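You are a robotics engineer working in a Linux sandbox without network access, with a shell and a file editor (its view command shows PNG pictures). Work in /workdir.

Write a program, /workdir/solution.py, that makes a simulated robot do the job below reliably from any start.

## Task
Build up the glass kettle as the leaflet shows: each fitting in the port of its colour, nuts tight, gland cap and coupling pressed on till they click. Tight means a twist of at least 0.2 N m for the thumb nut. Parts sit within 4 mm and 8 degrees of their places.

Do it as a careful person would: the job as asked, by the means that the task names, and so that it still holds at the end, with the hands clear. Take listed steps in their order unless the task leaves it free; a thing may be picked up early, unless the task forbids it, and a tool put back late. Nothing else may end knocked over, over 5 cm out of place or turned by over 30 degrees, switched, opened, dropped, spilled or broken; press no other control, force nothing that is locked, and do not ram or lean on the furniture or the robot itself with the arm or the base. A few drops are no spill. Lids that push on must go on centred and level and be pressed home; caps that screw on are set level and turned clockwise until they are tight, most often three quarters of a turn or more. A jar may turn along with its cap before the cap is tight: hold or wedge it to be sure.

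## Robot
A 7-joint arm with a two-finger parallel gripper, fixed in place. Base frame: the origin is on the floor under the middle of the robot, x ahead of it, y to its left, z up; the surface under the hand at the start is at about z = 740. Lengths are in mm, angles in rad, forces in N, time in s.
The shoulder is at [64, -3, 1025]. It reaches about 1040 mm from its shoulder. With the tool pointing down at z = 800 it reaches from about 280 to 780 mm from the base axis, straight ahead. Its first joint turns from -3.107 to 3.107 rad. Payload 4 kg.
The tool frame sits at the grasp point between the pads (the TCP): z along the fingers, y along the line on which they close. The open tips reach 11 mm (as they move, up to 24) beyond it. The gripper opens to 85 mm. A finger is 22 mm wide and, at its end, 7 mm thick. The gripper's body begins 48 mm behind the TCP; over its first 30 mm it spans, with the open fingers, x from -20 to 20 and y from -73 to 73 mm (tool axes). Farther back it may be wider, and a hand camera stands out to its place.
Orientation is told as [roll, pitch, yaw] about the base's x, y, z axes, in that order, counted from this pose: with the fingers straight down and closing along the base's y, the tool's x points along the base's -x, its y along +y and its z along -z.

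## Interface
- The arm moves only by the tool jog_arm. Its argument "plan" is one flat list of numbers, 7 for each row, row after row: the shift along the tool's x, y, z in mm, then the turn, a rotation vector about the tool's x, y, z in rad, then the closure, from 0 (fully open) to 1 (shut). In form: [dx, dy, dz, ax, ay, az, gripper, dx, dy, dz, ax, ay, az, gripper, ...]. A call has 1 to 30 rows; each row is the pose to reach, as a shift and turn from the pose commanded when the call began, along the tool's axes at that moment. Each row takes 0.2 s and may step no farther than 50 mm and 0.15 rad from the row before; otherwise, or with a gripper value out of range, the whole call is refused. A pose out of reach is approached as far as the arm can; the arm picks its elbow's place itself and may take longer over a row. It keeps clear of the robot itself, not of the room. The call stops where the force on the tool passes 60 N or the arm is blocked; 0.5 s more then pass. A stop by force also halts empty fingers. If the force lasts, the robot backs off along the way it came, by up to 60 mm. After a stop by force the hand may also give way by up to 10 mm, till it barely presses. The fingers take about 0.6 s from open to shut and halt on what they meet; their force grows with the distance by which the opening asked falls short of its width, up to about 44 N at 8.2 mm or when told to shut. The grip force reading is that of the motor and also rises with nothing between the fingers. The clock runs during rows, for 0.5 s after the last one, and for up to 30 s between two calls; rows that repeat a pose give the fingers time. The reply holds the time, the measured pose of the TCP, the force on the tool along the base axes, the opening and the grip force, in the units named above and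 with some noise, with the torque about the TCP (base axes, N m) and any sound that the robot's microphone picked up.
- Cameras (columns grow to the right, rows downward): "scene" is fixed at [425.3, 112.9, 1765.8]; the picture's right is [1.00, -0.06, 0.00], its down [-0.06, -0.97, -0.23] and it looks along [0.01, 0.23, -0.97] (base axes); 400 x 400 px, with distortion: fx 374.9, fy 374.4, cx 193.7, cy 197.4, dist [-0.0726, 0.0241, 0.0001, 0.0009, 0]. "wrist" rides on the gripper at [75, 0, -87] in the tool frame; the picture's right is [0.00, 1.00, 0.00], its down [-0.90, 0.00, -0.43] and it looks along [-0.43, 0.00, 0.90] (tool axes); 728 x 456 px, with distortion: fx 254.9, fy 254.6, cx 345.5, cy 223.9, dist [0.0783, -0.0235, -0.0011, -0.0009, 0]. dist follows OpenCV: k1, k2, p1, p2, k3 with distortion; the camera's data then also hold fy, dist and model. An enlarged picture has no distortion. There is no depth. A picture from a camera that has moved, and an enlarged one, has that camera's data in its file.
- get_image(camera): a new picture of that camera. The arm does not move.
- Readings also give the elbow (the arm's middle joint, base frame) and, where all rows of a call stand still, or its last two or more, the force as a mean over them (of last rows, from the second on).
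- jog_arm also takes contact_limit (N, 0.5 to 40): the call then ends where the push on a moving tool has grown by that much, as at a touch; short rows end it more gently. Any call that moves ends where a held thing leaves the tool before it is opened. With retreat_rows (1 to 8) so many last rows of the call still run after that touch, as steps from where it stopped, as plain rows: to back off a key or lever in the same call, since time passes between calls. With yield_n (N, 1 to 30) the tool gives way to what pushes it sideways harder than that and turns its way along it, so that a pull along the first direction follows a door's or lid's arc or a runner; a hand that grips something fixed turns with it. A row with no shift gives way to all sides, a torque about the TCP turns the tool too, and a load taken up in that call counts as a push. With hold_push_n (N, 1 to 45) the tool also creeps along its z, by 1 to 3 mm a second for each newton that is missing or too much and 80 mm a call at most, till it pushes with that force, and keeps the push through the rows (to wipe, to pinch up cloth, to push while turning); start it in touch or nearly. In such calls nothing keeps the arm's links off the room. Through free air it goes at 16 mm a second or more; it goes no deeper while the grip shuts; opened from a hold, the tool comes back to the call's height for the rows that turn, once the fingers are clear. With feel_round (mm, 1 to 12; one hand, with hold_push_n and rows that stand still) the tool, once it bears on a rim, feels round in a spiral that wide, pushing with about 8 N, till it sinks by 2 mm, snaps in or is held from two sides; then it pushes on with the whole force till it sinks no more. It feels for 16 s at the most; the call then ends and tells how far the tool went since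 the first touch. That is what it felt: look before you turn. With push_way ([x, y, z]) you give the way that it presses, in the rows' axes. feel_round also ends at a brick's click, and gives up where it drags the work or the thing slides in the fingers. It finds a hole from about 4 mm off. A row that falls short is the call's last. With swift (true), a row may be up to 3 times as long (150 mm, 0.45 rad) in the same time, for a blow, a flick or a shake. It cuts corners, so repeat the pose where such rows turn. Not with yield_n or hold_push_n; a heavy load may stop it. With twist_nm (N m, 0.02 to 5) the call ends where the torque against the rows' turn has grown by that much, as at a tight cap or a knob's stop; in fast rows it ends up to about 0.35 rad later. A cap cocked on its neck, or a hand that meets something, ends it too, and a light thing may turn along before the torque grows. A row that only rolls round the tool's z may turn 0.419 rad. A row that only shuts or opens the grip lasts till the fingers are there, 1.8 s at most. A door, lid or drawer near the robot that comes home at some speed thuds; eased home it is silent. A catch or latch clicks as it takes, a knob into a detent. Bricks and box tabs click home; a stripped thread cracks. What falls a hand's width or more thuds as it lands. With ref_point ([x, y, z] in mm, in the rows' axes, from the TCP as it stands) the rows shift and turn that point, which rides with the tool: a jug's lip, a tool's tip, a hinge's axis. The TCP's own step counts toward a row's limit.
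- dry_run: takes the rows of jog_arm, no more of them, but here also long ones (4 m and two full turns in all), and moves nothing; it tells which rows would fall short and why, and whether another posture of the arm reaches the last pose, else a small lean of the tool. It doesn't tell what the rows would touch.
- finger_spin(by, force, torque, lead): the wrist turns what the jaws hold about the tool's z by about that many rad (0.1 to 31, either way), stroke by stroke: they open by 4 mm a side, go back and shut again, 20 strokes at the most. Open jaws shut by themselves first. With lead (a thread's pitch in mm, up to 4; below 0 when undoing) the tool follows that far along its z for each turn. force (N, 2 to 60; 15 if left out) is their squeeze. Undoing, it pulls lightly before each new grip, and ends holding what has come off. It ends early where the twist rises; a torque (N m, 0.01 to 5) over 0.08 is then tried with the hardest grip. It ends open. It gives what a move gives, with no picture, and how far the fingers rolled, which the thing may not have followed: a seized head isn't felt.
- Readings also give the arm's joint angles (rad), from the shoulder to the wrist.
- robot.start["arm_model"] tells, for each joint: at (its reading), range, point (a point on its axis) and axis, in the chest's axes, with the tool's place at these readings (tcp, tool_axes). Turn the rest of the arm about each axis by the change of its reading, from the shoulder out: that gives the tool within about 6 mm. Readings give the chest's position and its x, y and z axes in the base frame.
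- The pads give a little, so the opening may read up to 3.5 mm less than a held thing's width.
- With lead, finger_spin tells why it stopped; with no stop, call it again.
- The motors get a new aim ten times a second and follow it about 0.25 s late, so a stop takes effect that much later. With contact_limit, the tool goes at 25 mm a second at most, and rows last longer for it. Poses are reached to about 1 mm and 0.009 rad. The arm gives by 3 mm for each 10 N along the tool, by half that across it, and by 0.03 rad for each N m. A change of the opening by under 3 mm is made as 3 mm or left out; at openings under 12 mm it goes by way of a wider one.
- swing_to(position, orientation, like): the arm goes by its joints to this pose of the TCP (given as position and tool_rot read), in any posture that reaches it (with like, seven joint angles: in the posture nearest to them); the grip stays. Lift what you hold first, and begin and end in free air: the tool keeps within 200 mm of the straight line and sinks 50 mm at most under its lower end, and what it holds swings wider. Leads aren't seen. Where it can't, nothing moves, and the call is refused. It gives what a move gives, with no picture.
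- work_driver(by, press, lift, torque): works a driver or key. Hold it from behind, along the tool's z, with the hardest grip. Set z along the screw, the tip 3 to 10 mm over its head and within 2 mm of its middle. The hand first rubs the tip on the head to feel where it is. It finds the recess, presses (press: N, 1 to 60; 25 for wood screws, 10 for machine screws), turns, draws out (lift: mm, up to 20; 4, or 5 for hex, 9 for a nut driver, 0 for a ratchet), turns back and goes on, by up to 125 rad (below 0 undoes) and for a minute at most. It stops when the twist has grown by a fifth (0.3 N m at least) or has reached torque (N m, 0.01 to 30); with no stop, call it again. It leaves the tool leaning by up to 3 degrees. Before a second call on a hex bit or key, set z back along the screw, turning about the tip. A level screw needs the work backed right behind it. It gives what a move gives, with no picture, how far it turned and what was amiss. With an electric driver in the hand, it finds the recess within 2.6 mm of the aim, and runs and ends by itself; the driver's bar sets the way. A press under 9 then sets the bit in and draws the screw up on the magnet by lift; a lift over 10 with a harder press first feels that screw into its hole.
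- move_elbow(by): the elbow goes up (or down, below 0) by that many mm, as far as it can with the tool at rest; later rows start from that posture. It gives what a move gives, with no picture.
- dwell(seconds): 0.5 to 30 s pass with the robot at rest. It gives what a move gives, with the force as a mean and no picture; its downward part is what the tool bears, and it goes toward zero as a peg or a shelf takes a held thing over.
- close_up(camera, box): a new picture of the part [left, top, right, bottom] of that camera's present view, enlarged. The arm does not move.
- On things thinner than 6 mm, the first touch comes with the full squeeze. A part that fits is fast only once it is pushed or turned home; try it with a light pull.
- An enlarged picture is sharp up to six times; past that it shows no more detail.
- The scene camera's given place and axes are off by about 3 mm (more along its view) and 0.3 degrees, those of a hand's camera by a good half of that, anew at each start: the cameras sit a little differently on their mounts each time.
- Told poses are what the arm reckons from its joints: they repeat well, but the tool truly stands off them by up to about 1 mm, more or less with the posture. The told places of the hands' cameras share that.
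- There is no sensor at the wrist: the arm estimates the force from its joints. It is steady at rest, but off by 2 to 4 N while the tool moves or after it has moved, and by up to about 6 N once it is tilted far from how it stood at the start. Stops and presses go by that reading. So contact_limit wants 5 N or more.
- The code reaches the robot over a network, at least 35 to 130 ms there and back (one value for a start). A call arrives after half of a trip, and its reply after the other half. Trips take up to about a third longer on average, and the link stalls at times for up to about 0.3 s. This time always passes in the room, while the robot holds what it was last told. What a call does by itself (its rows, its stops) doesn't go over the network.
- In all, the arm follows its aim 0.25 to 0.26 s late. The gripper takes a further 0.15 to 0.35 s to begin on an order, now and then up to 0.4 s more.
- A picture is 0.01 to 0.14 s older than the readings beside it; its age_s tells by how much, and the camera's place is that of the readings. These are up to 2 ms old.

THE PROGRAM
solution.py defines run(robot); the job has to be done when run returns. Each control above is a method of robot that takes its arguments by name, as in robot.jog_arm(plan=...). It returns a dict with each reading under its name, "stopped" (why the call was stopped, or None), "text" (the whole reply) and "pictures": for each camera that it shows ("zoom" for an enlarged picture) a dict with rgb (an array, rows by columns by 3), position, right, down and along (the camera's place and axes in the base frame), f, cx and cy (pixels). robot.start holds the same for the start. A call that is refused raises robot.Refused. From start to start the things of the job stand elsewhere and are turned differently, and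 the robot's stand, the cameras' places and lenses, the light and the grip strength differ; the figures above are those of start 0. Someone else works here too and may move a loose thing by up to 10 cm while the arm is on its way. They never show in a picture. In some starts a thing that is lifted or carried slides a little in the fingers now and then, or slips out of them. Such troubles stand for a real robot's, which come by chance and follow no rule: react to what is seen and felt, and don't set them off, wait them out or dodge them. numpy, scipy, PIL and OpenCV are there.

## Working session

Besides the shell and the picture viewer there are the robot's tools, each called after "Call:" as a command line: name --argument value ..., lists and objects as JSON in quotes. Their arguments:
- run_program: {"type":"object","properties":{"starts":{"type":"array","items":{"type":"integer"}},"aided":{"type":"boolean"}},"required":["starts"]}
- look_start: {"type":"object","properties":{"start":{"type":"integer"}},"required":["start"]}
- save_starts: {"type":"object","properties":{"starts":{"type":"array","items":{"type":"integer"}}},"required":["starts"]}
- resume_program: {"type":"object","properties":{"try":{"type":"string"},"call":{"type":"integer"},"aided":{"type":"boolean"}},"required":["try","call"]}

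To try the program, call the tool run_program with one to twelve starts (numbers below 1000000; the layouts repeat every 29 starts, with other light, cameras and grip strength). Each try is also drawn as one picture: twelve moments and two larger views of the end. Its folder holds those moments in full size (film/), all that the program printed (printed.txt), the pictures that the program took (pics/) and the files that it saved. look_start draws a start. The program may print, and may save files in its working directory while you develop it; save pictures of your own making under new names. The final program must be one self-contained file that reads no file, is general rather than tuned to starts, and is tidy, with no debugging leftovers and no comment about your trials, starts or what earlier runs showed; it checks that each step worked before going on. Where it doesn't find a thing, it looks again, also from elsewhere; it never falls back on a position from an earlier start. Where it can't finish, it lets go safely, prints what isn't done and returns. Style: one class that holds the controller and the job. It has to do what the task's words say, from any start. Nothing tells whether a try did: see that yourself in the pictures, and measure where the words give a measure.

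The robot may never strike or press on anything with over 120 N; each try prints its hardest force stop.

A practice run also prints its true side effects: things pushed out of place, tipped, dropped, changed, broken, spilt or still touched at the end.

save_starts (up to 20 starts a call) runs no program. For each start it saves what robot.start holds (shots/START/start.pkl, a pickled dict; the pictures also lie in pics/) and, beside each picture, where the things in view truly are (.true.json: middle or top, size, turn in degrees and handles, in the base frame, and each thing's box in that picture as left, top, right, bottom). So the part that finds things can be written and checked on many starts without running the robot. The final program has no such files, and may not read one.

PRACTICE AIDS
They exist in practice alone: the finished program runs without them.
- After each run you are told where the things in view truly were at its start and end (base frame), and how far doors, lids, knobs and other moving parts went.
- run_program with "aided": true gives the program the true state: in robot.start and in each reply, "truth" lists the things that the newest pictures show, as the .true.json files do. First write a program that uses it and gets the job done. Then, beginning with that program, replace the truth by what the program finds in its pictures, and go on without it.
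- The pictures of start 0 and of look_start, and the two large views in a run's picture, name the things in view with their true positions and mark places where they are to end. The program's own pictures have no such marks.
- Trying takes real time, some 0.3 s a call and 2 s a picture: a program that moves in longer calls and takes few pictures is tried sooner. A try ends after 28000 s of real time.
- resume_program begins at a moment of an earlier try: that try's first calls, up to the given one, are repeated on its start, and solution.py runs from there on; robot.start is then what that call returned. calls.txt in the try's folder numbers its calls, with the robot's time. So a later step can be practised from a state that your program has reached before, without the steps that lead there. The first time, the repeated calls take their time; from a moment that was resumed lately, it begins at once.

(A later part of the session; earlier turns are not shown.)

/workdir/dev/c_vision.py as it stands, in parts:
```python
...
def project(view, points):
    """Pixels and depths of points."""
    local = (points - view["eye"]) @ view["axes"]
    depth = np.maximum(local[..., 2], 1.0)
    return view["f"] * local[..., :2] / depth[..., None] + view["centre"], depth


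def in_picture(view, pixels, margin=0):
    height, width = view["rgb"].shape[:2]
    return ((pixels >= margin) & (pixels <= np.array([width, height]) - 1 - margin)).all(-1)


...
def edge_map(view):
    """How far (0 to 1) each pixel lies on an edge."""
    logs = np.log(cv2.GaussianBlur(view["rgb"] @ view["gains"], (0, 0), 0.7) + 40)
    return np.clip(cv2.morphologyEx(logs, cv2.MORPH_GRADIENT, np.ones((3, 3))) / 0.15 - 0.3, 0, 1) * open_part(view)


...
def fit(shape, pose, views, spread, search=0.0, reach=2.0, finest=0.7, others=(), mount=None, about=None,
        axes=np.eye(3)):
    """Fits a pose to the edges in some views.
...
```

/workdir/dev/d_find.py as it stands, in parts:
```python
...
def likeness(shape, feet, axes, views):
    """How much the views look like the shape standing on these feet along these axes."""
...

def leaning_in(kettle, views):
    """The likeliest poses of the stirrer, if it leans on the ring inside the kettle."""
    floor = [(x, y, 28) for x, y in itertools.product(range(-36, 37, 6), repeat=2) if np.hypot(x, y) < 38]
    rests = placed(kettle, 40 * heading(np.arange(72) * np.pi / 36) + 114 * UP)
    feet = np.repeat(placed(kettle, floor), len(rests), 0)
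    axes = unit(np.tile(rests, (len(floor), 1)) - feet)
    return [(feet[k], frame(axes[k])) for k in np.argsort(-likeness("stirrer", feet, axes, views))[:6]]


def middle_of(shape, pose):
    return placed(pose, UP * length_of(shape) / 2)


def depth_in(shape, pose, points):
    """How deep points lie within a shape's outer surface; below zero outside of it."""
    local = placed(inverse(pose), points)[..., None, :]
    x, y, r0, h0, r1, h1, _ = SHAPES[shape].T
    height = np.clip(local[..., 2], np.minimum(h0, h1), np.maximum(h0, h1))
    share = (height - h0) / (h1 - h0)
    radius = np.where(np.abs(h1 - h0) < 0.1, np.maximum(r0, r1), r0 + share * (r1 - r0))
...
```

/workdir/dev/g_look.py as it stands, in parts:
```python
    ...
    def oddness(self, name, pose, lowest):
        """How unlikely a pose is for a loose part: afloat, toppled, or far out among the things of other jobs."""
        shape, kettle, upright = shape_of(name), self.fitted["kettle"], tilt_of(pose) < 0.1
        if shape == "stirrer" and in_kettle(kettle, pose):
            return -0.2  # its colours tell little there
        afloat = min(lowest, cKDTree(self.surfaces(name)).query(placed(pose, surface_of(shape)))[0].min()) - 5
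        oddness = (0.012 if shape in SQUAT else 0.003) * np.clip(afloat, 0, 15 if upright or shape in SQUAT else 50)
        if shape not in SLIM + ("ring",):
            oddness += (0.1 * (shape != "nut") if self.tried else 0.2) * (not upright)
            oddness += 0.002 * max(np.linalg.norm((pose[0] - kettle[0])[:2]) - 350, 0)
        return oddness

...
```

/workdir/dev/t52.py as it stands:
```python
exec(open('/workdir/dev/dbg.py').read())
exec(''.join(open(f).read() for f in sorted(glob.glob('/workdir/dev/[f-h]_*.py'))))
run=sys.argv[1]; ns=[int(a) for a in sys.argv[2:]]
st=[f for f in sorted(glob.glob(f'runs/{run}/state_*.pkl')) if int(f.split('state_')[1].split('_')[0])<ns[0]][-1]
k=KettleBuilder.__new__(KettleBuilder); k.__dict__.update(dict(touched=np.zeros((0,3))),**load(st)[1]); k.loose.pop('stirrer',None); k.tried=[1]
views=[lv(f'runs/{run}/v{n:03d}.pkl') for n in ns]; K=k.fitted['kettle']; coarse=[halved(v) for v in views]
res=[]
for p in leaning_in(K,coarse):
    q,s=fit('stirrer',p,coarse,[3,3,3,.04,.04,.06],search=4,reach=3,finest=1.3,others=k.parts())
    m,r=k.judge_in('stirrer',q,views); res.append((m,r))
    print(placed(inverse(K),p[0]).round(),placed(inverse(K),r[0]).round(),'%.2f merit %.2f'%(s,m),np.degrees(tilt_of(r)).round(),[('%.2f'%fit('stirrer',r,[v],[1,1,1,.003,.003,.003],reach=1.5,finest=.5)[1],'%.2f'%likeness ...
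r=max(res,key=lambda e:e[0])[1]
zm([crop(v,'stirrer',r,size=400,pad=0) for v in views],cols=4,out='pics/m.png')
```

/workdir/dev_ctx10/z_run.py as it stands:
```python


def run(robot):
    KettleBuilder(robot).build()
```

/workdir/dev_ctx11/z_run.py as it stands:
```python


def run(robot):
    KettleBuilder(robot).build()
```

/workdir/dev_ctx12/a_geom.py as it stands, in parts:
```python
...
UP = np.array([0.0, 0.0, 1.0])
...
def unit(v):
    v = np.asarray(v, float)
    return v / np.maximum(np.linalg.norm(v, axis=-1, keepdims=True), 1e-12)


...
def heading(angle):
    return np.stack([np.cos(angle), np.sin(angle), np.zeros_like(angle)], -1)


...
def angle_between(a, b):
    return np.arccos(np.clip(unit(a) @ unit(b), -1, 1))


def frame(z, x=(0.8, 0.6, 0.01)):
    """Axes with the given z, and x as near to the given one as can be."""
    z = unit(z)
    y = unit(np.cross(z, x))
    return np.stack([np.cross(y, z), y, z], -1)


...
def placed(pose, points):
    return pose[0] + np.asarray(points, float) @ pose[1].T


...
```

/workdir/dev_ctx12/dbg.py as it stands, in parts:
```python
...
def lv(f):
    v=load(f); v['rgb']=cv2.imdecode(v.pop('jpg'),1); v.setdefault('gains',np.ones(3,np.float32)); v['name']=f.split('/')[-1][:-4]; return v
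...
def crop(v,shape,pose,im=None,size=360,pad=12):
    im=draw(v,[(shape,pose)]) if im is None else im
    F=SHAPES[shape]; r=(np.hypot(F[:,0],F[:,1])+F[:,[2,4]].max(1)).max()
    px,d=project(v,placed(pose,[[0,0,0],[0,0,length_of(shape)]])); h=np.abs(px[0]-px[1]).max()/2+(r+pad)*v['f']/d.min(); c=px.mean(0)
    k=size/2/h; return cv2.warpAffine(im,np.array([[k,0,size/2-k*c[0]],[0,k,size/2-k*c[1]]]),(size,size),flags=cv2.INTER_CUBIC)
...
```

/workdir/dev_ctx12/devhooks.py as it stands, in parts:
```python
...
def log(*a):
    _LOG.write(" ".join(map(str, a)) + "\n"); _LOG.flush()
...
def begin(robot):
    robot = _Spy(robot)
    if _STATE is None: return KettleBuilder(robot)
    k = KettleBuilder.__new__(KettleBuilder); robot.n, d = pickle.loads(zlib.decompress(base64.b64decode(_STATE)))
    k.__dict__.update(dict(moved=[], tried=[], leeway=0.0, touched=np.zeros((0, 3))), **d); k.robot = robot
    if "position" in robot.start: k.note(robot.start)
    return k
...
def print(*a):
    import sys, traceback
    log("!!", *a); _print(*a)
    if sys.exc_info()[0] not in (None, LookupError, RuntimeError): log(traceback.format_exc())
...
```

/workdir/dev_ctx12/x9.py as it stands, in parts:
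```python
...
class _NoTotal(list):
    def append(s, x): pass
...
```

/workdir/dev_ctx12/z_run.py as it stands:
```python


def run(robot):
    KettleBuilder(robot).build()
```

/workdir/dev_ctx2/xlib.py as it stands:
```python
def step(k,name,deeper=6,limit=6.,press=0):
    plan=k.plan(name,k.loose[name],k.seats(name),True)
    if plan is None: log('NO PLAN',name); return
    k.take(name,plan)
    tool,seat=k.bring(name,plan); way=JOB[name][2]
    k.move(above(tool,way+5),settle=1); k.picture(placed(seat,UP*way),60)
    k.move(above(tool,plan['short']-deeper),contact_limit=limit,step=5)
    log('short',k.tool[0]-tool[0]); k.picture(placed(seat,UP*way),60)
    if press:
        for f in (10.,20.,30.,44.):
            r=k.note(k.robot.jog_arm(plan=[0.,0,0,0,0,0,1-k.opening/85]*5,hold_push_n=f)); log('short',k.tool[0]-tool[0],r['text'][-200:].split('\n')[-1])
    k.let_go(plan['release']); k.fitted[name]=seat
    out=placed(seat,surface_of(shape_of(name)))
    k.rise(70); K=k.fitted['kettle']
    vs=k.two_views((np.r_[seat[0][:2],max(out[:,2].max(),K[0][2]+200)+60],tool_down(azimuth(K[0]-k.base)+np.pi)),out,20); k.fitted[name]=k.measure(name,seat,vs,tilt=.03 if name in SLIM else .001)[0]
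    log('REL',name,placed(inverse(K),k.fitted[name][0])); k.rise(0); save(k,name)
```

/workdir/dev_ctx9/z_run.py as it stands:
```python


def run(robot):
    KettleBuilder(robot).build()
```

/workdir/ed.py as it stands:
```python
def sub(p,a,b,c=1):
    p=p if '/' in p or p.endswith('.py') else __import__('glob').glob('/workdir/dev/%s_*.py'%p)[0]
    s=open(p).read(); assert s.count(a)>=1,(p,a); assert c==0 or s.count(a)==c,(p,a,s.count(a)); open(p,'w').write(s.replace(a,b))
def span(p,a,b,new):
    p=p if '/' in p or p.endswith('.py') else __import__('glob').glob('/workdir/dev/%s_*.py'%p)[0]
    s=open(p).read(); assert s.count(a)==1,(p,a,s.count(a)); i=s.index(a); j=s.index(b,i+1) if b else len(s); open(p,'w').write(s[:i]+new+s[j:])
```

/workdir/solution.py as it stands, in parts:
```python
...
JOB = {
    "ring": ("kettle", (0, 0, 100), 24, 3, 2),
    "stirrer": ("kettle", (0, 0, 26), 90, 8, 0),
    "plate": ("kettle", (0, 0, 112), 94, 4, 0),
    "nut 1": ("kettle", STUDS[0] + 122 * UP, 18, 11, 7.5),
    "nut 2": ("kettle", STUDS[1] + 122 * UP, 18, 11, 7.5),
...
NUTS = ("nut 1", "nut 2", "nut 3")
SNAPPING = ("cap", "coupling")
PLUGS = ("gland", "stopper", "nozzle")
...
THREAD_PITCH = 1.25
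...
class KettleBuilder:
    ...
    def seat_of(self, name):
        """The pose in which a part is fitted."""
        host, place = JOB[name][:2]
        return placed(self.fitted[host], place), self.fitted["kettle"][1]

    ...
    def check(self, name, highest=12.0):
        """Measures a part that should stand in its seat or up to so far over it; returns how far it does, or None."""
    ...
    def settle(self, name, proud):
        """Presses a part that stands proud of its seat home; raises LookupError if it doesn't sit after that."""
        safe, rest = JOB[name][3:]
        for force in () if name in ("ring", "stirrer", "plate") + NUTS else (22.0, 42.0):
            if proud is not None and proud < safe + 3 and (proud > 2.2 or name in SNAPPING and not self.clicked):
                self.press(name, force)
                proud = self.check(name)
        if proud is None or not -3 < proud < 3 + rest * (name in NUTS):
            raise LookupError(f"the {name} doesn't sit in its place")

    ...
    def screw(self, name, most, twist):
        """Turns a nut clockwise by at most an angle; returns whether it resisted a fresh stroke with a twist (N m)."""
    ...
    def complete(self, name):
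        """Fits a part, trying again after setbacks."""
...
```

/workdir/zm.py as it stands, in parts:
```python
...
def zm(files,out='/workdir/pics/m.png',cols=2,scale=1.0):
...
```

View /workdir/pics/m.png

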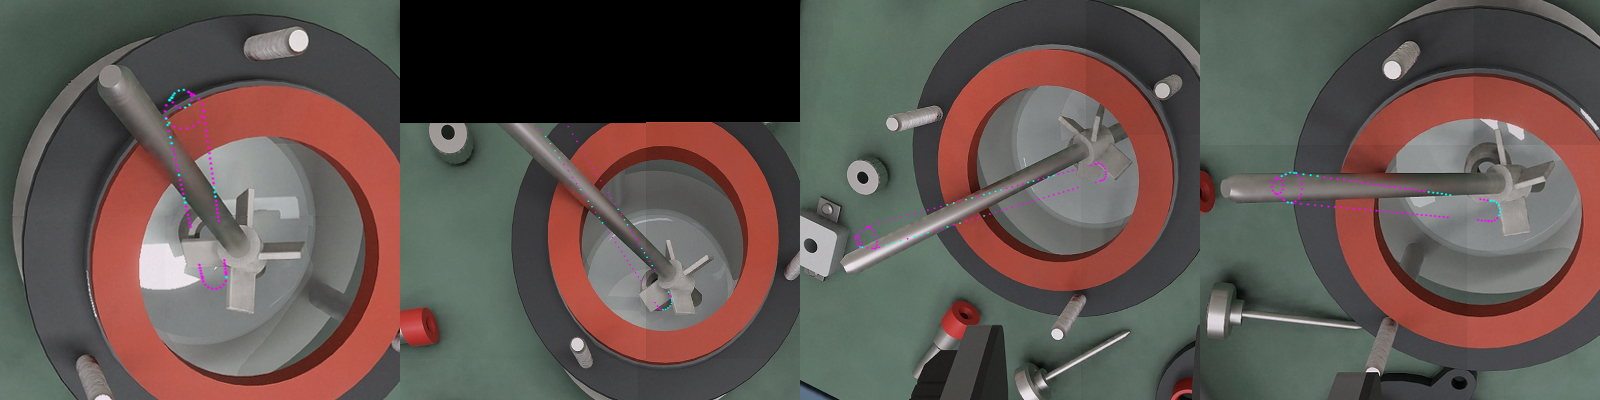

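```bash
cd /workdir && cat > /tmp/e.py <<'EOF'
exec(open('/workdir/ed.py').read())
span('d','def leaning_in(kettle, views):','def middle_of','''def leaning_in(kettle, views):
    """The likeliest poses of the stirrer, if it leans on the ring inside the kettle, by the flanks of its shaft."""
    floor = [(x, y, 28) for x, y in itertools.product(range(-39, 40, 3), repeat=2) if np.hypot(x, y) < 40]
    rests = placed(kettle, 40 * heading(np.arange(180) * np.pi / 90) + 114 * UP)
    feet = np.repeat(placed(kettle, floor), len(rests), 0)
    axes = unit(np.tile(rests, (len(floor), 1)) - feet)
    scores = 0
    for view in views:
        image = cv2.GaussianBlur(np.float32(edge_map(view)), (0, 0), view["f"] / 400)
        across = unit(np.cross(axes, feet - view["eye"]))
        for height in range(50, 171, 10):
            pixels = project(view, feet + height * axes + np.array([-5, 5])[:, None, None] * across)[0]
            pixels = np.clip(pixels.round().astype(int), 0, np.array(image.shape[::-1]) - 1)
            scores = scores + np.sqrt(image[pixels[..., 1], pixels[..., 0]].prod(0))
    best = np.argsort(-scores)[:60:20]
    return [(feet[k] + rise * axes[k], frame(axes[k])) for k in best for rise in (0, 7, 14)]


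''')
EOF
python3 /tmp/e.py; time OMP_NUM_THREADS=1 python3 dev/t52.py 040_start200 233 240 245 252; for f in runs/*/printed.txt; do grep -qE "stirrer (doesn't sit|slipped)" $f && echo $f; done
```

```text
[ 27. -21.  28.] [ 23. -17.  32.] 0.65 merit 0.96 40.0 [('0.63', '0.32'), ('0.62', '0.31'), ('0.56', '0.43'), ('0.60', '0.32')]
[ 24. -18.  33.] [ 23. -17.  32.] 0.65 merit 0.96 40.0 [('0.62', '0.32'), ('0.62', '0.31'), ('0.56', '0.43'), ('0.60', '0.32')]
[ 20. -15.  39.] [ 23. -17.  33.] 0.50 merit 0.96 40.0 [('0.62', '0.32'), ('0.62', '0.31'), ('0.56', '0.42'), ('0.60', '0.32')]
[ 30. -24.  28.] [ 23. -17.  33.] 0.65 merit 0.97 40.0 [('0.64', '0.32'), ('0.62', '0.31'), ('0.56', '0.43'), ('0.60', '0.32')]
[ 27. -21.  33.] [ 23. -17.  33.] 0.65 merit 0.97 40.0 [('0.65', '0.32'), ('0.62', '0.31'), ('0.56', '0.43'), ('0.60', '0.32')]
[ 23. -18.  38.] [ 23. -17.  33.] 0.63 merit 0.97 40.0 [('0.65', '0.32'), ('0.62', '0.31'), ('0.56', '0.42'), ('0.60', '0.32')]
[ 27. -27.  28.] [ 23. -17.  32.] 0.59 merit 0.96 40.0 [('0.62', '0.32'), ('0.62', '0.31'), ('0.56', '0.43'), ('0.60', '0.32')]
[ 24. -24.  33.] [ 23. -17.  33.] 0.64 merit 0.96 40.0 [('0.62', '0.32'), ('0.62', '0.31'), ('0.56', '0.43'), ('0.60', '0.32')]
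[ 20. -20.  38.] [ 23. -17.  32.] 0.60 merit 0.96 40.0 [('0.62', '0.32'), ('0.62', '0.31'), ('0.56', '0.43'), ('0.60', '0.32')]
runs/024_start33/printed.txt
runs/024_start37/printed.txt
runs/028_start76/printed.txt
runs/028_start78/printed.txt
runs/029_start84/printed.txt
runs/029_start85/printed.txt
runs/031_start116/printed.txt
runs/031_start117/printed.txt
runs/031_start118/printed.txt
runs/031_start119/printed.txt
runs/031_start120/printed.txt
runs/039_start209/printed.txt
runs/040_start198/printed.txt
runs/040_start200/printed.txt
real	0m9.204s
user	0m8.685s
sys	0m0.503s
```

View /workdir/pics/m.png

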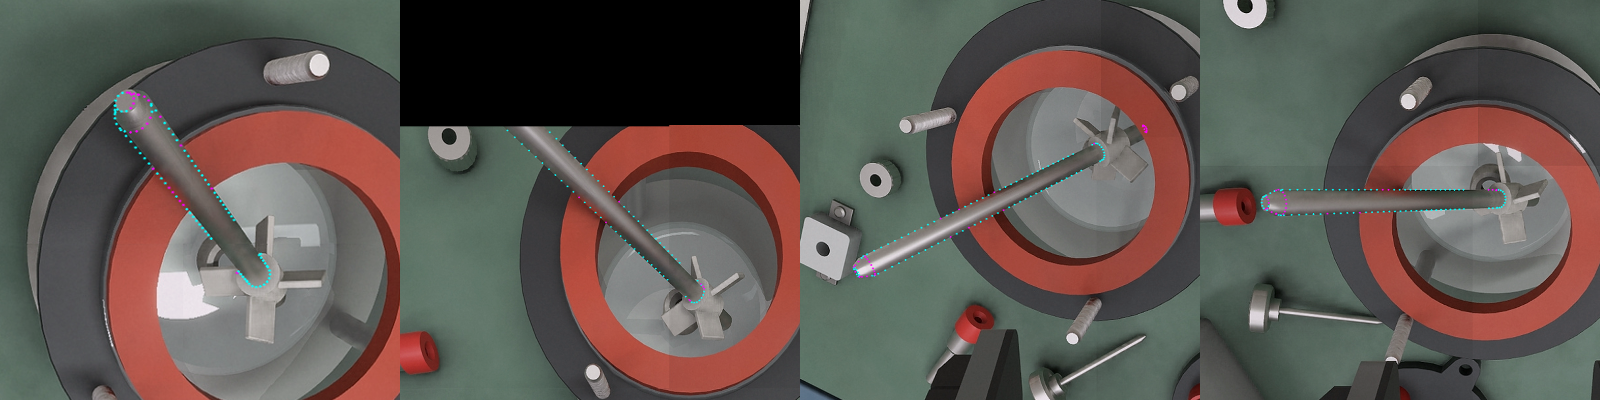

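```bash
cd /workdir && cat > dev/t53.py <<'EOF'
import re,glob,os,subprocess
for f in sorted(glob.glob('runs/0[234]*/log.txt')):
    run=f[:-8]; L=open(f).read().split('\n'); st=None
    for i,l in enumerate(L):
        if re.search("stirrer (doesn't sit|slipped)",l) and st is None: st=i
        if st is not None and l.startswith('IDENT'):
            ns=[int(m[1]) for x in L[st:i] for m in [re.match(r' #(\d+) pic',x)] if m and os.path.exists(f'{run}/v{int(m[1]):03d}.pkl')][-4:]
            if len(ns)==4 and glob.glob(run+'/state_*'):
                o=subprocess.run(['python3','dev/t52.py',run[5:],*map(str,ns)],capture_output=True,text=True); r=[x[:55] for x in o.stdout.split('\n') if x]
                r.sort(key=lambda x:-float(x.split('merit ')[1][:4])); print(run[5:],ns,r[:1] or o.stderr[-80:],l[-45:],flush=True)
            break
EOF
OMP_NUM_THREADS=1 python3 dev/t53.py
```

```text
(no output)
```

```bash
cd /workdir && grep -E " pic " runs/040_start200/log.txt | sed -n 1,2p | cat -A | cut -c1-60; sed -i "s/re.match(r' #(\\\\d+) pic',x)/re.match(r'\\\\s*#(\\\\d+) pic',x)/" dev/t53.py; grep -n "re.match" dev/t53.py | cut -c1-120; OMP_NUM_THREADS=1 python3 dev/t53.py
```

```text
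  #4 pic [179, 72, 511, 280]$
  #6 pic [176, 76, 513, 287]$
7:            ns=[int(m[1]) for x in L[st:i] for m in [re.match(r'\s*#(\d+) pic',x)] if m and os.path.exists(f'{run}/v{i
024_start33 [440, 441, 445, 446] ["[30.  9. 28.] [25.  6. 30.] 0.56 merit 0.84 39.0 [('0.4"] 4, 818], 0), 'stirrer': ([555, 313, 868], 0)}
024_start37 [478, 479, 480, 481] ['[-24.  -8.  42.] [-19. -18.  36.] 0.55 merit 1.19 14.0 '] 4, 817], 0), 'stirrer': ([86, -618, 832], 0)}
028_start76 [180, 187, 192, 199] ["[-3. -3. 34.] [-5. -3. 35.] 0.52 merit 0.94 29.0 [('0.4"] 52], 78), 'condenser': ([239, -584, 803], 0)}
028_start78 [180, 187, 192, 199] ['[  9. -27.  28.] [  6. -33.  36.] 0.34 merit 0.75 40.0 '] 50], 79), 'condenser': ([309, -499, 804], 0)}
029_start84 [158, 165, 170, 177] ["[-18.  -2.  41.] [-8. -3. 34.] 0.54 merit 0.91 21.0 [('"]  757], 87), 'stirrer': ([565, 512, 758], 98)}
031_start116 [161, 168, 173, 180] ['[-33.  15.  28.] [-23.  19.  27.] 0.03 merit 0.70 6.0 [']  751], 81), 'stirrer': ([523, 298, 756], 96)}
031_start117 [153, 160, 165, 172] ['[-33.  18.  28.] [-26.  16.  29.] 0.12 merit 0.60 9.0 [']  789], 0), 'stirrer': ([756, -253, 756], 97)}
031_start118 [162, 169, 176, 181] ["[-7. 32. 41.] [ 1. 39. 36.] 0.13 merit 0.65 20.0 [('0.3"] ], 0), 'thermometer': ([459, 281, 785], 179)}
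031_start119 [158, 165, 170, 177] ["[ 3. 15. 28.] [15.  5. 29.] 0.03 merit 0.62 20.0 [('0.3"]  752], 82), 'stirrer': ([752, 206, 756], 97)}
031_start120 [155, 162, 167, 174] ['[-19.  21.  41.] [-10.  15.  39.] 0.18 merit 0.74 23.0 '] 751], 80), 'stirrer': ([546, 333, 810], 140)}
039_start209 [158, 165, 170, 175] ["[-3. -0. 28.] [  5. -10.  25.] 0.23 merit 0.71 26.0 [('"]  752], 80), 'stirrer': ([476, 506, 756], 96)}
040_start200 [233, 240, 245, 252] ['[ 30. -24.  28.] [ 23. -17.  33.] 0.65 merit 0.97 40.0 '] 7], 0), 'thermometer': ([338, 377, 751], 82)}
```

```bash
cd /workdir && cat > /tmp/e.py <<'EOF'
exec(open('/workdir/ed.py').read())
sub('g','''return -0.2  # its colours''','''return -0.15  # its colours''')
EOF
python3 /tmp/e.py; grep -B12 -A3 "ran into" runs/040_start197/log.txt | grep -v " pic " | sed -E 's/ +/ /g' | cut -c1-200; echo; G="CHECK stopper|push|INSERT|SEAT" W=200 ./V 040_start198 "PLAN stopper cost" 12; grep -h "CHECK stopper\|CHECK nozzle" runs/03[2-9]*/log.txt runs/040*/log.txt | awk '{printf "%s%s ", substr($2,1,1),$3}'
```

```text
 #682 t1177 r2111 jog_a 2 p [338.3, 423.4, 1065.1] [0.004, 0.007, -2.016] f [-0.4, 0.7, -1.3] tz 0.0 w 24.0 47.8 q3 -0.0 
 #684 t1179 r2113 jog_a 7 p [212.3, 483.0, 1066.4] [-0.005, -0.003, -2.011] f [-1.5, 0.5, -0.4] tz 0.08 w 24.0 48.0 q3 -0.1 
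 #686 t1181 r2116 jog_a 5 p [275.9, 453.7, 1026.0] [0.003, 0.0, -2.018] f [-0.6, -0.2, -0.8] tz 0.15 w 24.0 48.2 q3 -0.1 
MEASURE 687 plate d [ 0.01 -0.35 -0.18] tilt 0.0 rel [ -0.09 -0.17 111.82] tiltabs 0.0 support 0.63 
HELD 688 pocket [ 0.11 -0.45 0.04] [-0.03 -0.4 0.11] support 0.42 cpu 4.1 was 
 #689 t1187 r2129 jog_a 2 p [274.8, 453.5, 1094.9] [0.003, -0.002, -2.016] f [-0.8, 0.0, 0.3] tz 0.05 w 24.0 48.1 q3 -0.0 
 #690 swing_to REFUSED it found no way there; nothing moved
 #691 t1192 r2134 jog_a 22 p [268.7, 441.9, 1092.0] [0.203, -1.26, -0.018] f [0.9, 1.3, 1.3] tz 0.01 w 24.0 47.3 q3 -0.2 stopped in row 22: the arm was blocked (arm near the robot's body); the command
!! Trying again: the hand ran into something.
 #692 t1194 r2136 jog_a 1 p [269.2, 441.7, 1095.7] [0.206, -1.26, -0.022] f [0.7, 2.1, 1.4] tz -0.1 w 24.0 47.8 q3 -0.2 {'stops so far': 1}
 #693 t1203 r2145 swing 0 p [160.5, 576.7, 1094.8] [-0.084, 0.182, -2.677] f [-0.6, 0.5, 1.0] tz 0.13 w 24.0 48.2 q3 0.0 {'stops so far': 1}
 #694 t1206 r2148 jog_a 8 p [160.0, 577.5, 815.9] [-0.087, 0.185, -2.686] f [-1.0, -0.1, -0.4] tz 0.05 w 24.0 47.9 q3 0.0 {'stops so far': 1}

 #794 t1460 j 5 {'hold_push_n': 16.0,'push_way': [0.2551472590634734,-0.0,0.9669022061162116]} p [583.0,362.8,1006.4] f [-0.1,1.5,13.8] w 21.6 44.8 
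 #795 t1461 j 5 {'hold_push_n': 28.0,'push_way': [0.25514725906347346,-0.006768260168372789,0.9668785171088922]} p [583.8,363.8,1002.3] f [0.2,0.9,23.6] w 21.6 45.4 
INSERT stopper True [0.78 2.12 2.06]
CHECK stopper 1.22
INSERT condenser True [ 0.02 0.43 -0.5 ]
INSERT nozzle True [ 0.42 0.59 -0.1 ]
s3.39 s0.24 n0.75 s0.17 n0.05 s0.78 n0.43 s0.73 n0.45 s-0.43 n0.19 s2.03 n0.23 s0.35 n0.34 s-0.15 s0.55 n-0.63 s-0.23 n-0.54 s0.21 n-0.48 s0.85 n0.25 s0.02 n0.88 s1.1 n0.92 s0.91 n-0.37 s0.52 n0.68 s0.57 n0.64 s0.6 n-0.35 s0.09 n0.47 s-0.27 n0.63 s1.94 n-0.06 s0.01 n0.87 s-0.91 n0.11 s0.57 n0.5 s-0.07 n0.33 s2.28 s0.35 n-0.2 s-0.04 n0.76 s1.16 n0.34 s1.22 n-0.55 s0.28 n0.01 s0.62 n0.42 s-0.29 n0.33 s0.95 n0.32 
```

```bash
cd /workdir && cat dev/f_arm.py
```

```text
class KettleBuilder:
    """The arm's controller and the job."""

    def __init__(self, robot):
        self.robot = robot
        start = robot.start
        model, chest = start["arm_model"], np.array(start["chest position"])
        self.zero = np.array(model["at"])
        self.limits = np.array(model["range"])
        self.joint_points = np.array(model["point"]) + chest
        self.joint_axes = unit(model["axis"])
        self.zero_tool = (np.array(model["tcp"]) + chest, np.array(model["tool_axes"]).T)
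        self.base = self.joint_points[0] * [1, 1, 0]
        self.lens = start["pictures"]["wrist"]
        self.gains = balance_of([self.lens])
        self.mount = np.zeros(6)
        self.opening = OPEN
        self.held = None
        self.loose = {}
        self.fitted = {}
        self.missed = []
        self.moved = []
        self.tried = []
        self.leeway = 0.0
        self.setbacks = 0
        self.strayed = False
        self.clicked = False
        self.random = np.random.default_rng(0)
        self.scenery = np.zeros((0, 3))
        self.touched = np.zeros((0, 3))
        self.bare_spots = np.zeros((0, 3))
        self.note(start)

    # ------------------------------------------------------------ the arm

    def note(self, reply):
        """Takes in the readings of a reply; raises LookupError if the held part is gone."""
        self.tool = (np.array(reply["position"], float),
                     Rotation.from_euler("xyz", reply["tool_rot"]).as_matrix() @ TOOL_DOWN)
        self.joints = np.array(reply["joint angles"])
        self.width, self.force = reply["width"], np.array(reply["contact_force"])
        self.clicked |= any(sound in str(reply.get("heard")) for sound in ("snap", "click"))
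        if self.held and ("left the tool" in (reply["stopped"] or "") or self.width < self.held["width"] - 4.5):
            name, self.held = self.held["name"], None
            self.missed.append((name, self.tool[0]))
            raise LookupError(f"the {name} slipped out of the fingers")
        return reply

    def jog(self, rows, **options):
        """Runs rows of shifts and turns; raises LookupError if the hand runs into something unawares."""
        closure = float(np.clip(1 - self.opening / OPEN, 0, 1))
        reply = self.note(self.robot.jog_arm(plan=[float(x) for row in rows for x in (*row, closure)], **options))
        halted = any(word in (reply["stopped"] or "") for word in ("force", "blocked"))
        if (halted or np.linalg.norm(self.force) > 25) and not options and np.any(rows):
            self.strayed = True
            raise LookupError("the hand ran into something")
        return reply

    def forward(self, joints):
        """Tool poses, and the joints' points and axes, for rows of joint angles."""
        count = len(joints)
        shift, rotation = np.zeros((count, 3)), np.tile(np.eye(3), (count, 1, 1))
        points, axes = [], []
        for k, (point, axis) in enumerate(zip(self.joint_points, self.joint_axes)):
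            points.append(shift + rotation @ point)
            axes.append(rotation @ axis)
            rotation = rotation @ turn(np.outer(joints[:, k] - self.zero[k], axis))
            shift = points[-1] - rotation @ point
        return (shift + rotation @ self.zero_tool[0], rotation @ self.zero_tool[1],
                np.stack(points, 1), np.stack(axes, 1))

    def solve(self, positions, rotations, joints, rounds=25):
        """Joint angles for tool poses, from a guess whose elbow swivel is kept, and how far they keep from trouble."""
        joints = np.array(joints, float)
        for _ in range(rounds):
            at, turned, points, axes = self.forward(joints)
            error = np.hstack([(positions - at) / 300, turn_of(rotations @ turned.transpose(0, 2, 1))])
            if np.abs(error).max() < 5e-4:
                break
            columns = np.concatenate([np.cross(axes, at[:, None] - points) / 300, axes], -1)
            columns[:, 2] = 0
            step = columns @ np.linalg.solve(columns.transpose(0, 2, 1) @ columns + 1e-3 * np.eye(6), error[..., None])
            joints += step[..., 0] / np.maximum(1, np.abs(step).max(1) / 0.6)
        margin = np.minimum(joints - self.limits[:, 0], self.limits[:, 1] - joints).min(1)
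        margin = np.minimum.reduce([margin, joints[:, 3] - 0.2, joints[:, 5] - 0.1, joints[:, 1] + 0.7])
        return joints, np.where(np.abs(error).max(1) < 3e-3, margin, -1.0)

    def postures(self, tools):
        """The elbow-up posture for each tool pose, and how awkward it is (infinite where there is none)."""
        positions, rotations = (np.array([tool[k] for tool in tools]) for k in (0, 1))
        guess = np.tile([0.0, 0.5, 0.0, 1.4, 0.0, 1.2, 0.0], (len(tools), 1))
        guess[:, 0] = azimuth((positions - WRIST_LENGTH * rotations[:, :, 2] - self.base).T)
        guess[:, 6] = wrap(azimuth(rotations[:, :, 0].T) - guess[:, 0])
        joints = self.solve(positions, rotations, guess)[0]
        flipped = wrap(joints[:, 5]) < 0
        joints[flipped] = (joints[flipped] + [0, 0, 0, 0, np.pi, 0, np.pi]) * [1, 1, 1, 1, 1, -1, 1]
        joints, margin = self.solve(positions, rotations, wrap(joints), 6)
        return joints, np.where(margin > 0.08, 4 * np.maximum(0.4 - margin, 0) + 0.1 * np.abs(joints[:, 4]), np.inf)

    def follow(self, tools, step=45.0, settle=0, **options):
        """Takes the tool through these poses; returns the last reply."""
        path = [self.tool]
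        for position, rotation in tools:
            last_position, last_rotation = path[-1]
            swing = turn_of(rotation @ last_rotation.T)
            count = int(max(np.linalg.norm(position - last_position) / step, np.linalg.norm(swing) / 0.135)) + 1
            path += [(last_position + (position - last_position) * k / count, turn(swing * k / count) @ last_rotation)
                     for k in range(1, count + 1)]
        path = path[1:] + path[-1:] * settle
        reference = self.tool
        while True:
            rows, path = path[:30], path[30:]
            shifts = [compose(inverse(reference), pose) for pose in rows]
            reply = self.jog([(*shift, *turn_of(rotation)) for shift, rotation in shifts], **options)
            if reply["stopped"] or not path:
                return reply
            reference = rows[-1]

    def move(self, tool, **options):
        return self.follow([tool], **options)

    def rise(self, height, **options):
        return self.move(above(self.tool, height), **options)

    def set_opening(self, opening):
        self.opening = float(np.clip(opening, 0, OPEN))
        return self.jog(np.zeros((1, 6)))

    def roll(self, angle, advance=0.0, **options):
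        """Turns the hand about its own axis, clockwise as seen from the wrist, and moves it along that axis."""
        shares = np.linspace(0, 1, int(abs(angle) / 0.4) + 2)[1:]
        return self.jog(np.outer(shares, (0, 0, advance, 0, 0, angle)), **options)

    def swing(self, tool, joints):
        try:
            self.note(self.robot.swing_to(
                position=tool[0].tolist(), like=joints.tolist(),
                orientation=Rotation.from_matrix(tool[1] @ TOOL_DOWN).as_euler("xyz").tolist()))
        except self.robot.Refused:
            return False
        return True

    def joint_path(self, first, last):
        """Tool poses along a straight line between two postures, spaced to fit the arm's rows."""
        positions, rotations = self.forward(np.linspace(first, last, 200))[:2]
        effort = np.maximum(np.linalg.norm(np.diff(positions, axis=0), axis=1) / 42,
                            np.linalg.norm(turn_of(rotations[1:] @ rotations[:-1].transpose(0, 2, 1)), axis=1) / 0.115)
        effort = np.r_[0, np.cumsum(effort)]
        picks = np.searchsorted(effort, np.linspace(0, effort[-1], int(effort[-1]) + 2)[1:-1])
        return [(positions[k], rotations[k]) for k in picks]

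    def parts(self, *but):
        """Shapes and poses of the kettle and of the parts that aren't in the hand."""
        return [(shape_of(name), pose) for name, pose in {**self.fitted, **self.loose}.items() if name not in but]

    def surfaces(self, *but):
        return np.vstack([np.zeros((0, 3))] + [placed(pose, surface_of(shape)) for shape, pose in self.parts(*but)])

    def obstacles(self, *but):
        return np.vstack([self.scenery, self.surfaces(*but)])

    def room_at(self, tool, points, floor=0.0):
        """How far the hand and what it holds would keep from these points and from a level above the table."""
        bodies = [(tool, hand_boxes(self.opening + 9))]
        if self.held:
            bodies.append((compose(tool, self.held["pose"]), box_of(shape_of(self.held["name"]))))
        return min(clearance(pose, boxes, points, floor) for pose, boxes in bodies)

    def drawn_in(self, tool):
        """The pose, and copies of it that lie ever nearer to the middle of the arm's reach."""
        outward = (tool[0] - WRIST_LENGTH * tool[1][:, 2] - self.base) * [1, 1, 0]
        pull = unit(outward) * np.sign(450 - np.linalg.norm(outward))
        return [(tool[0] + distance * pull, tool[1]) for distance in range(0, 300, 20)]

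    def within_reach(self, tool):
        """The nearest pose at the same height that the arm can take, and the posture for it."""
        tools = self.drawn_in(tool)
        joints, costs = self.postures(tools)
        if not np.isfinite(costs).any():
            raise LookupError("a pose is out of reach")
        nearest = np.isfinite(costs).argmax()
        return tools[nearest], joints[nearest]

    def raised(self, tool, joints, height):
        """A pose that the arm reaches at some height over a tool pose, or as nearly over it as can be."""
        tools = self.drawn_in(above(tool, max(height - tool[0][2], 0)))
        postures, margin = self.solve(*(np.array(entries) for entries in zip(*tools)), np.tile(joints, (len(tools), 1)))
        best = np.argmax(margin > 0.03)
        if margin[best] > 0.03:
            return tools[best], postures[best]
        joints = postures[margin.argmax()] if margin.max() > -1 else joints
        joints = np.clip(joints, self.limits[:, 0] + 0.05, self.limits[:, 1] - 0.05)
        return tuple(entry[0] for entry in self.forward(joints[None])[:2]), joints

    def travel(self, tool):
        """Takes the hand to a pose, over everything that stands in its way."""
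        joints, points, routes = self.within_reach(tool)[1], self.obstacles(), []
        floor = 115.0 * (np.linalg.norm((tool[0] - self.tool[0])[:2]) > 90)
        for height in np.arange(min(self.tool[0][2], tool[0][2], TABLE_Z + 550), TABLE_Z + 600, 35):
            (first, start), (last, end) = self.raised(self.tool, self.joints, height), self.raised(tool, joints, height)
            path = [first] + self.joint_path(start, end) + [last]
            routes.append((min(self.room_at(pose, points, floor) for pose in path), path, start, end))
            if routes[-1][0] > 25:
                break
        path, start, end = max(routes, key=lambda route: route[0])[1:]
        first, last = path[0], path[-1]
        if np.abs(end - start).max() < 0.5:
            return self.follow(path + [tool], settle=1)
        self.move(first)
        line = unit(last[0] - first[0])
        stray = max(np.linalg.norm(np.cross(pose[0] - first[0], line)) for pose in path)
        if stray > 180 or not self.swing(last, end):
            self.follow(path[1:])
            if np.abs(self.joints - end).max() > 0.3:
                self.swing(last, end)
        return self.move(tool, settle=1)

    def easiest(self, tools, room=10.0):
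        """Of these tool poses, the one with room round it that the arm takes most easily."""
        if not tools:
            return None
        joints, cost = self.postures(tools)
        cost += 0.25 * np.abs(joints - self.joints).max(1)
        points = self.obstacles()
        return next((tools[k] for k in np.argsort(cost)
                     if np.isfinite(cost[k]) and self.room_at(tools[k], points) > room), None)

    # ------------------------------------------------------------ the camera

    def camera_at(self, tool):
        eye, axes = compose(tool, (CAMERA_AT, camera_axes()))
        return {"eye": eye, "axes": axes, "f": self.lens["f"], "centre": np.array([self.lens["cx"], self.lens["cy"]])}

    def picture(self, points, border=0.0, tiles=1):
        """An enlarged picture from the hand's camera that shows these points and so many mm round them."""
        pixels, depth = project(self.camera_at(self.tool), np.atleast_2d(points))
        size = np.array(self.lens["rgb"].shape[1::-1], float)
        pad = (border * self.lens["f"] / depth)[:, None]
        low, high = (pixels - pad).min(0), (pixels + pad).max(0)
        half = size / 2 * np.clip(((high - low) / size).max(), 1 / 6, 1)
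        corner, tile = np.clip((low + high) / 2, half, size - half) - half, 2 * half / tiles
        pictures = []
        for place in itertools.product(range(tiles), repeat=2):
            box = np.clip(corner + tile * np.add(place, [[-0.02], [1.02]]), 0, size).round().astype(int)
            pictures.append(self.robot.close_up(camera="wrist", box=box.ravel().tolist())["pictures"]["zoom"])
        return make_view(joined(pictures) if tiles > 1 else pictures[0], self.gains, self.mount, self.width)

    def viewpoints(self, eye, target):
        """Tool poses that put the camera at eye and see the target clear of the fingers."""
        sight = unit(target - eye)
        tools = []
        for yaw in np.arange(16) * np.pi / 8:
            for clear in (0.2, 0.45):
                rotation = frame(sight, -heading(yaw)) @ turn([0, CAMERA_LEAN - clear, 0])
                if rotation[2, 2] < -0.45:
                    tools.append((eye - rotation @ CAMERA_AT, rotation))
        return tools

    def look_from(self, eye, target, border, tiles=1):
        """A picture of a target from an eye point, or from as near to it as the arm gets."""
        outward = unit((eye - self.base) * [1, 1, 0])
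        for pull in np.arange(0, 300, 35) * np.sign(520 - (eye - self.base) @ outward):
            tool = self.easiest(self.viewpoints(eye + pull * outward, target), room=30)
            if tool:
                self.travel(tool)
                return [self.picture(target, border, tiles)]
        return []

    def step_aside(self, tool, sides=(0, np.pi)):
        """Takes the hand to a little above and aside of a pose, for another line of sight."""
        sideways = azimuth(tool[1][:, 1])
        for height in (40, 90, 140):
            for swerves in ((0,), (0.8, -0.8, 1.5, -1.5)):
                places = [70 * heading(sideways + side + swerve) + height * UP for side in sides for swerve in swerves]
                aside = self.easiest([(tool[0] + place, tool[1]) for place in places], 20)
                if aside:
                    return self.travel(aside)

    def views_round(self, tool, points, border, both_sides=False):
        """Pictures from a little aside of a tool pose and from the pose itself, where the hand stays."""
        views = [self.picture(points, border) for sides in ([(0,), (np.pi,)] if both_sides else [(0, np.pi)])
                 if self.step_aside(tool, sides)]
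        self.travel(tool)
        return views + [self.picture(points, border)]

    def look_down_on(self, points, border, both_sides=False):
        """Pictures of something on the kettle, with the hand upright and all it holds clear of what is fitted."""
        points = np.atleast_2d(points)
        top = max(placed(pose, UP * length_of(shape_of(name)))[2] for name, pose in self.fitted.items())
        reach = placed(self.held["pose"], surface_of(shape_of(self.held["name"])))[:, 2].max() if self.held else 0.0
        over = np.r_[points.mean(0)[:2], max(top + 30 + max(reach, 20), points[:, 2].max() + 85)]
        tool = (over, tool_down(azimuth(over - self.base) + np.pi))
        return self.views_round(self.within_reach(tool)[0], points, border, both_sides)
```

```bash
cd /workdir && grep -h "CHECK gland" runs/03[2-9]*/log.txt runs/040*/log.txt | awk '{printf "%s ", $3}'; cat build.py; grep -n "def begin" -A28 dev/xlib.py | cut -c1-200; grep -B3 -A4 "nut 2 slipped" runs/040_start201/log.txt | head -8 | cut -c1-110; ls dev/x*.py
```

```text
-1.03 -0.9 -0.84 -0.24 -0.73 0.55 -0.17 -0.36 0.06 -0.69 -0.37 -0.14 -0.87 -0.61 -0.64 -1.11 -0.71 -0.64 -0.71 -0.37 0.39 -1.44 0.08 -0.33 -0.58 -0.99 0.37 -0.38 0.45 0.24 -0.92 -0.06 0.18 0.47 import glob,sys,base64,zlib
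# usage: build.py [exp.py [state.pkl]]  -> solution.py ; without argument the final program
parts=[open(f).read() for f in sorted(glob.glob('/workdir/dev/[a-h]_*.py'))]
if len(sys.argv)>1:
    state=base64.b64encode(zlib.compress(open(sys.argv[2],'rb').read())) if len(sys.argv)>2 else None
    parts+=['\n\n_STATE=%r\n'%state,open('/workdir/dev/devhooks.py').read(),open('/workdir/dev/xlib.py').read(),open(sys.argv[1]).read()]
else: parts+=[open('/workdir/dev/z_run.py').read()]
open('/workdir/solution.py','w').write(''.join(parts))
  #271 t418 r824 jog_a 4 {'contact_limit': 7.0} p [526.0, 194.1, 767.6] [-0.002, -0.007, 2.223] f [1.0, -0.1, 
  #272 t419 r825 jog_a 1  p [525.8, 194.0, 768.0] [-0.002, -0.007, 2.223] f [0.6, -1.3, 1.6] tz -0.15 w 26.0 3
  #273 t421 r827 jog_a 5  p [525.4, 193.8, 807.5] [-0.002, -0.007, 2.222] f [0.4, -0.8, 0.0] tz -0.16 w 16.8 0
!! Trying again: the nut 2 slipped out of the fingers.
  #274 t422 r828 jog_a 1  p [525.4, 193.8, 807.5] [-0.002, -0.007, 2.222] f [0.3, -0.9, -0.1] tz -0.17 w 39.9 
  #275 t424 r829 jog_a 1 {'contact_limit': 15.0} p [525.5, 194.0, 848.2] [-0.002, -0.007, 2.222] f [0.1, -0.7,
  #276 t427 r831 jog_a 13  p [473.5, 276.3, 1039.9] [0.276, 0.237, -3.075] f [1.6, 0.6, 1.7] tz -0.19 w 39.9 0
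  #277 pic [151, 50, 349, 174]
dev/x1.py
dev/x10.py
dev/x11.py
dev/x2.py
dev/x3.py
dev/x4.py
dev/x5.py
dev/x6.py
dev/x7.py
dev/x8.py
dev/x9.py
dev/xlib.py
```

```bash
cd /workdir && cat > /tmp/e.py <<'EOF'
exec(open('/workdir/ed.py').read())
sub('h','''        for force in () if name in ("ring", "stirrer", "plate") + NUTS else (22.0, 42.0):
            if proud is not None and proud < safe + 3 and (proud > 2.2 or name in SNAPPING and not self.clicked):''','''        pushes = ((22.0, 1.0 if name in PLUGS else 2.2), (42.0, 2.2))
        for force, slack in () if name in ("ring", "stirrer", "plate") + NUTS else pushes:
            if proud is not None and proud < safe + 3 and (proud > slack or name in SNAPPING and not self.clicked):''')
EOF
python3 /tmp/e.py; cat dev/xlib.py | cut -c1-160 | head -30; grep -n "_Stop" dev/devhooks.py | cut -c1-160
cat > dev/x12.py <<'EOF'
def run(robot):
    k = begin(robot)
    name = [n for n in JOB if n not in k.fitted][0]
    try:
        k.complete(name)
        log("DONE", name)
        if name in NUTS:
            left = k.fitted[name][0][2] - k.seat_of(name)[0][2]
            log("SCREW", k.screw(name, (left - 0.6) / THREAD_PITCH * 2 * np.pi, 0.5), k.check(name))
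    except _Stop:
        log("!! DEV LIMIT")
    except Exception:
        import traceback; log(traceback.format_exc())
EOF
python3 build.py dev/x12.py runs/040_start201/state_262_nut1.pkl; python3 -c "compile(open('solution.py').read(),'s','exec')"
```

```text
110:class _Stop(BaseException): pass
113:    if k.setbacks >= _MAX or len(_TOTAL) >= 3 * _MAX: raise _Stop()
```

Call:
resume_program --try "040_start201" --call 275

```text
start 201: the program ran to its end; ended at 791 s after 228 calls; force stops 0; side effects: none; picture: runs/041_start201/film.png
truly, at the start (base frame, mm): paddle stirrer middle [406.0, 612.0, 755.0], turned -22.0 degrees; seal ring middle [416.0, 110.0, 746.0], turned -148.0 degrees; head plate middle [221.0, 284.0, 762.0], turned -156.0 degrees; stirrer gland middle [234.0, 490.0, 817.0], turned -45.0 degrees; thermometer pocket middle [362.0, 444.0, 749.0], turned -148.0 degrees; stem thermometer middle [327.0, 639.0, 750.0], turned -52.0 degrees; dropping funnel middle [491.0, -42.0, 757.0], turned 92.0 degrees; funnel stopper middle [496.0, 28.0, 779.0], turned -45.0 degrees; coil condenser middle [439.0, 214.0, 796.0], turned 161.0 degrees; vacuum nozzle middle [581.0, 112.0, 788.0], turned -45.0 degrees; gland cap middle [400.0, 516.0, 747.0], turned 32.0 degrees; stirrer coupling middle [584.0, 321.0, 751.0], turned 127.0 degrees; thumb nut middle [526.0, 194.0, 748.0], turned -84.0 degrees; thumb nut middle [606.0, 245.0, 748.0], turned 42.0 degrees; thumb nut middle [633.0, 395.0, 748.0], turned -161.0 degrees; collar nut middle [101.0, 592.0, 753.0], turned -45.0 degrees
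truly, at the end (base frame, mm): 
Trying again: the nut 2 isn't where it was.
Trying again: the nut 2 isn't where it was.
Trying again: the nut 2 isn't where it was.
Trying again: the nut 2 isn't where it was.
Trying again: the nut 2 isn't where it was.
Trying again: the nut 2 isn't where it was.
Trying again: the nut 2 isn't where it was.
```

```bash
cd /workdir && grep -E "JUDGE nut 2|IDENT|!!|PLAN nut|LAY" runs/041_start201/log.txt | sed -E 's/^(IDENT cpu [0-9]+).*(.{40})$/\1 ..\2/' | head -24 | cut -c1-150; grep -E "pic" runs/041_start201/log.txt | head -8 | tr '\n' ' '
```

```text
PLAN nut 2 cost 0.70 on [ 0.    0.   27.57] lean 0 pickz -1.00 open 47 rel 47 short 0 cpu 1.3 
JUDGE nut 2 [264, 266] [529. 201. 753.] tilt 0 merit 0.01
JUDGE nut 2 [266] [529. 197. 750.] tilt 0 merit 0.01
!! Trying again: the nut 2 isn't where it was.
IDENT cpu 4 ..55], 90), 'nut 2': ([573, 229, 748], 0)}
PLAN nut 2 cost 0.74 on [ 0.    0.   27.57] lean 0 pickz -1.00 open 47 rel 47 short 0 cpu 1.1 
JUDGE nut 2 [294, 296] [577. 228. 748.] tilt 0 merit 0.15
JUDGE nut 2 [294, 296] [575. 228. 748.] tilt 180 merit 0.35
JUDGE nut 2 [296] [579. 234. 748.] tilt 179 merit -0.18
!! Trying again: the nut 2 isn't where it was.
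IDENT cpu 3 ..55], 90), 'nut 2': ([503, 196, 748], 0)}
PLAN nut 2 cost 0.86 on [ 0.    0.   27.57] lean 0 pickz -1.00 open 47 rel 47 short 0 cpu 1.4 
JUDGE nut 2 [324, 326] [502. 194. 748.] tilt 0 merit 0.75
JUDGE nut 2 [324, 326] [501. 196. 748.] tilt 180 merit 0.88
JUDGE nut 2 [326] [501. 196. 748.] tilt 180 merit 0.97
PLAN nut 2 None cpu 0.0 
PLAN nut 2 None cpu 0.0 
PLAN nut 2 cost 3.97 on [ -4.37  10.2  -10.5 ] lean 135 pickz -0.71 open 47 rel 47 short 4 cpu 0.5 
JUDGE nut 2 [330, 332] [501. 196. 748.] tilt 179 merit 0.23
JUDGE nut 2 [330, 332] [501. 196. 748.] tilt 0 merit 0.18
JUDGE nut 2 [332] [501. 196. 748.] tilt 179 merit 0.66
JUDGE nut 2 [330, 332] [487. 187. 749.] tilt 178 merit -0.15
JUDGE nut 2 [330, 332] [497. 189. 748.] tilt 177 merit -0.10
JUDGE nut 2 [330, 332] [501. 196. 748.] tilt 178 merit 0.23
PLAN nut 2 cost 0.70 on [ 0.    0.   27.57] lean 0 pickz -1.00 open 47 rel 47 short 0 cpu 1.3  PLAN coupling cost 0.64 on [ 0.    0.   28.76] lean 0 pickz -1.00 open 44 rel 44 short 0 cpu 2.7  PLAN pocket cost 1.31 on [ -0.07 -13.67  86.38] lean 75 pickz -0.99 open 46 rel 46 short 0 cpu 1.1    #264 pic [199, 158, 328, 239]   #266 pic [269, 168, 424, 265]   #270 pic [151, 50, 349, 174]   #271 pic [151, 169, 349, 293]   #272 pic [342, 50, 540, 174] 
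```

```bash
cd /workdir && cat > dev/t54.py <<'EOF'
exec(open('/workdir/dev/dbg.py').read())
run=sys.argv[1]; P=(np.array([501.3,195.8,757.]),np.diag([1.,-1,-1])); ims=[]
fs=sorted(glob.glob(f'runs/{run}/v*.pkl'))
for f in fs:
    v=lv(f)
    if v['f']>700 and in_picture(v,project(v,P[0])[0]) and np.linalg.norm(v['eye']-P[0])<260:
        q,s=fit('nut',P,[v],[1,1,1,.003,.003,.003],reach=1.5,finest=.5); print(f[-7:-4],np.degrees(angle_between(v['eye']-P[0],UP)).round(),round(s,2),likeness('nut',q[0][None],q[1][None,:,2],[v]).round(2),end='; ')
        ims.append(crop(v,'nut',q,size=250,pad=10))
zm(ims[:12],cols=6,out='pics/m.png')
EOF
python3 dev/t54.py 041_start201
```

```text
264 28.0 0.01 [0.]; 266 30.0 0.01 [0.01]; 324 27.0 0.83 [0.64]; 326 25.0 0.79 [0.96]; 330 18.0 0.0 [0.]; 332 6.0 0.71 [0.41]; 364 27.0 0.83 [0.7]; 366 26.0 0.78 [0.95]; 370 18.0 0.0 [0.]; 372 5.0 0.72 [0.36]; 402 27.0 0.83 [0.73]; 404 25.0 0.8 [0.96]; 408 17.0 0.0 [0.]; 410 5.0 0.72 [0.36]; 440 27.0 0.84 [0.69]; 442 26.0 0.79 [0.97]; 446 18.0 0.0 [0.]; 448 5.0 0.72 [0.44]; 480 27.0 0.82 [0.73]; 482 25.0 0.8 [0.87]; 486 17.0 0.0 [0.]; 488 5.0 0.73 [0.39]; 
```

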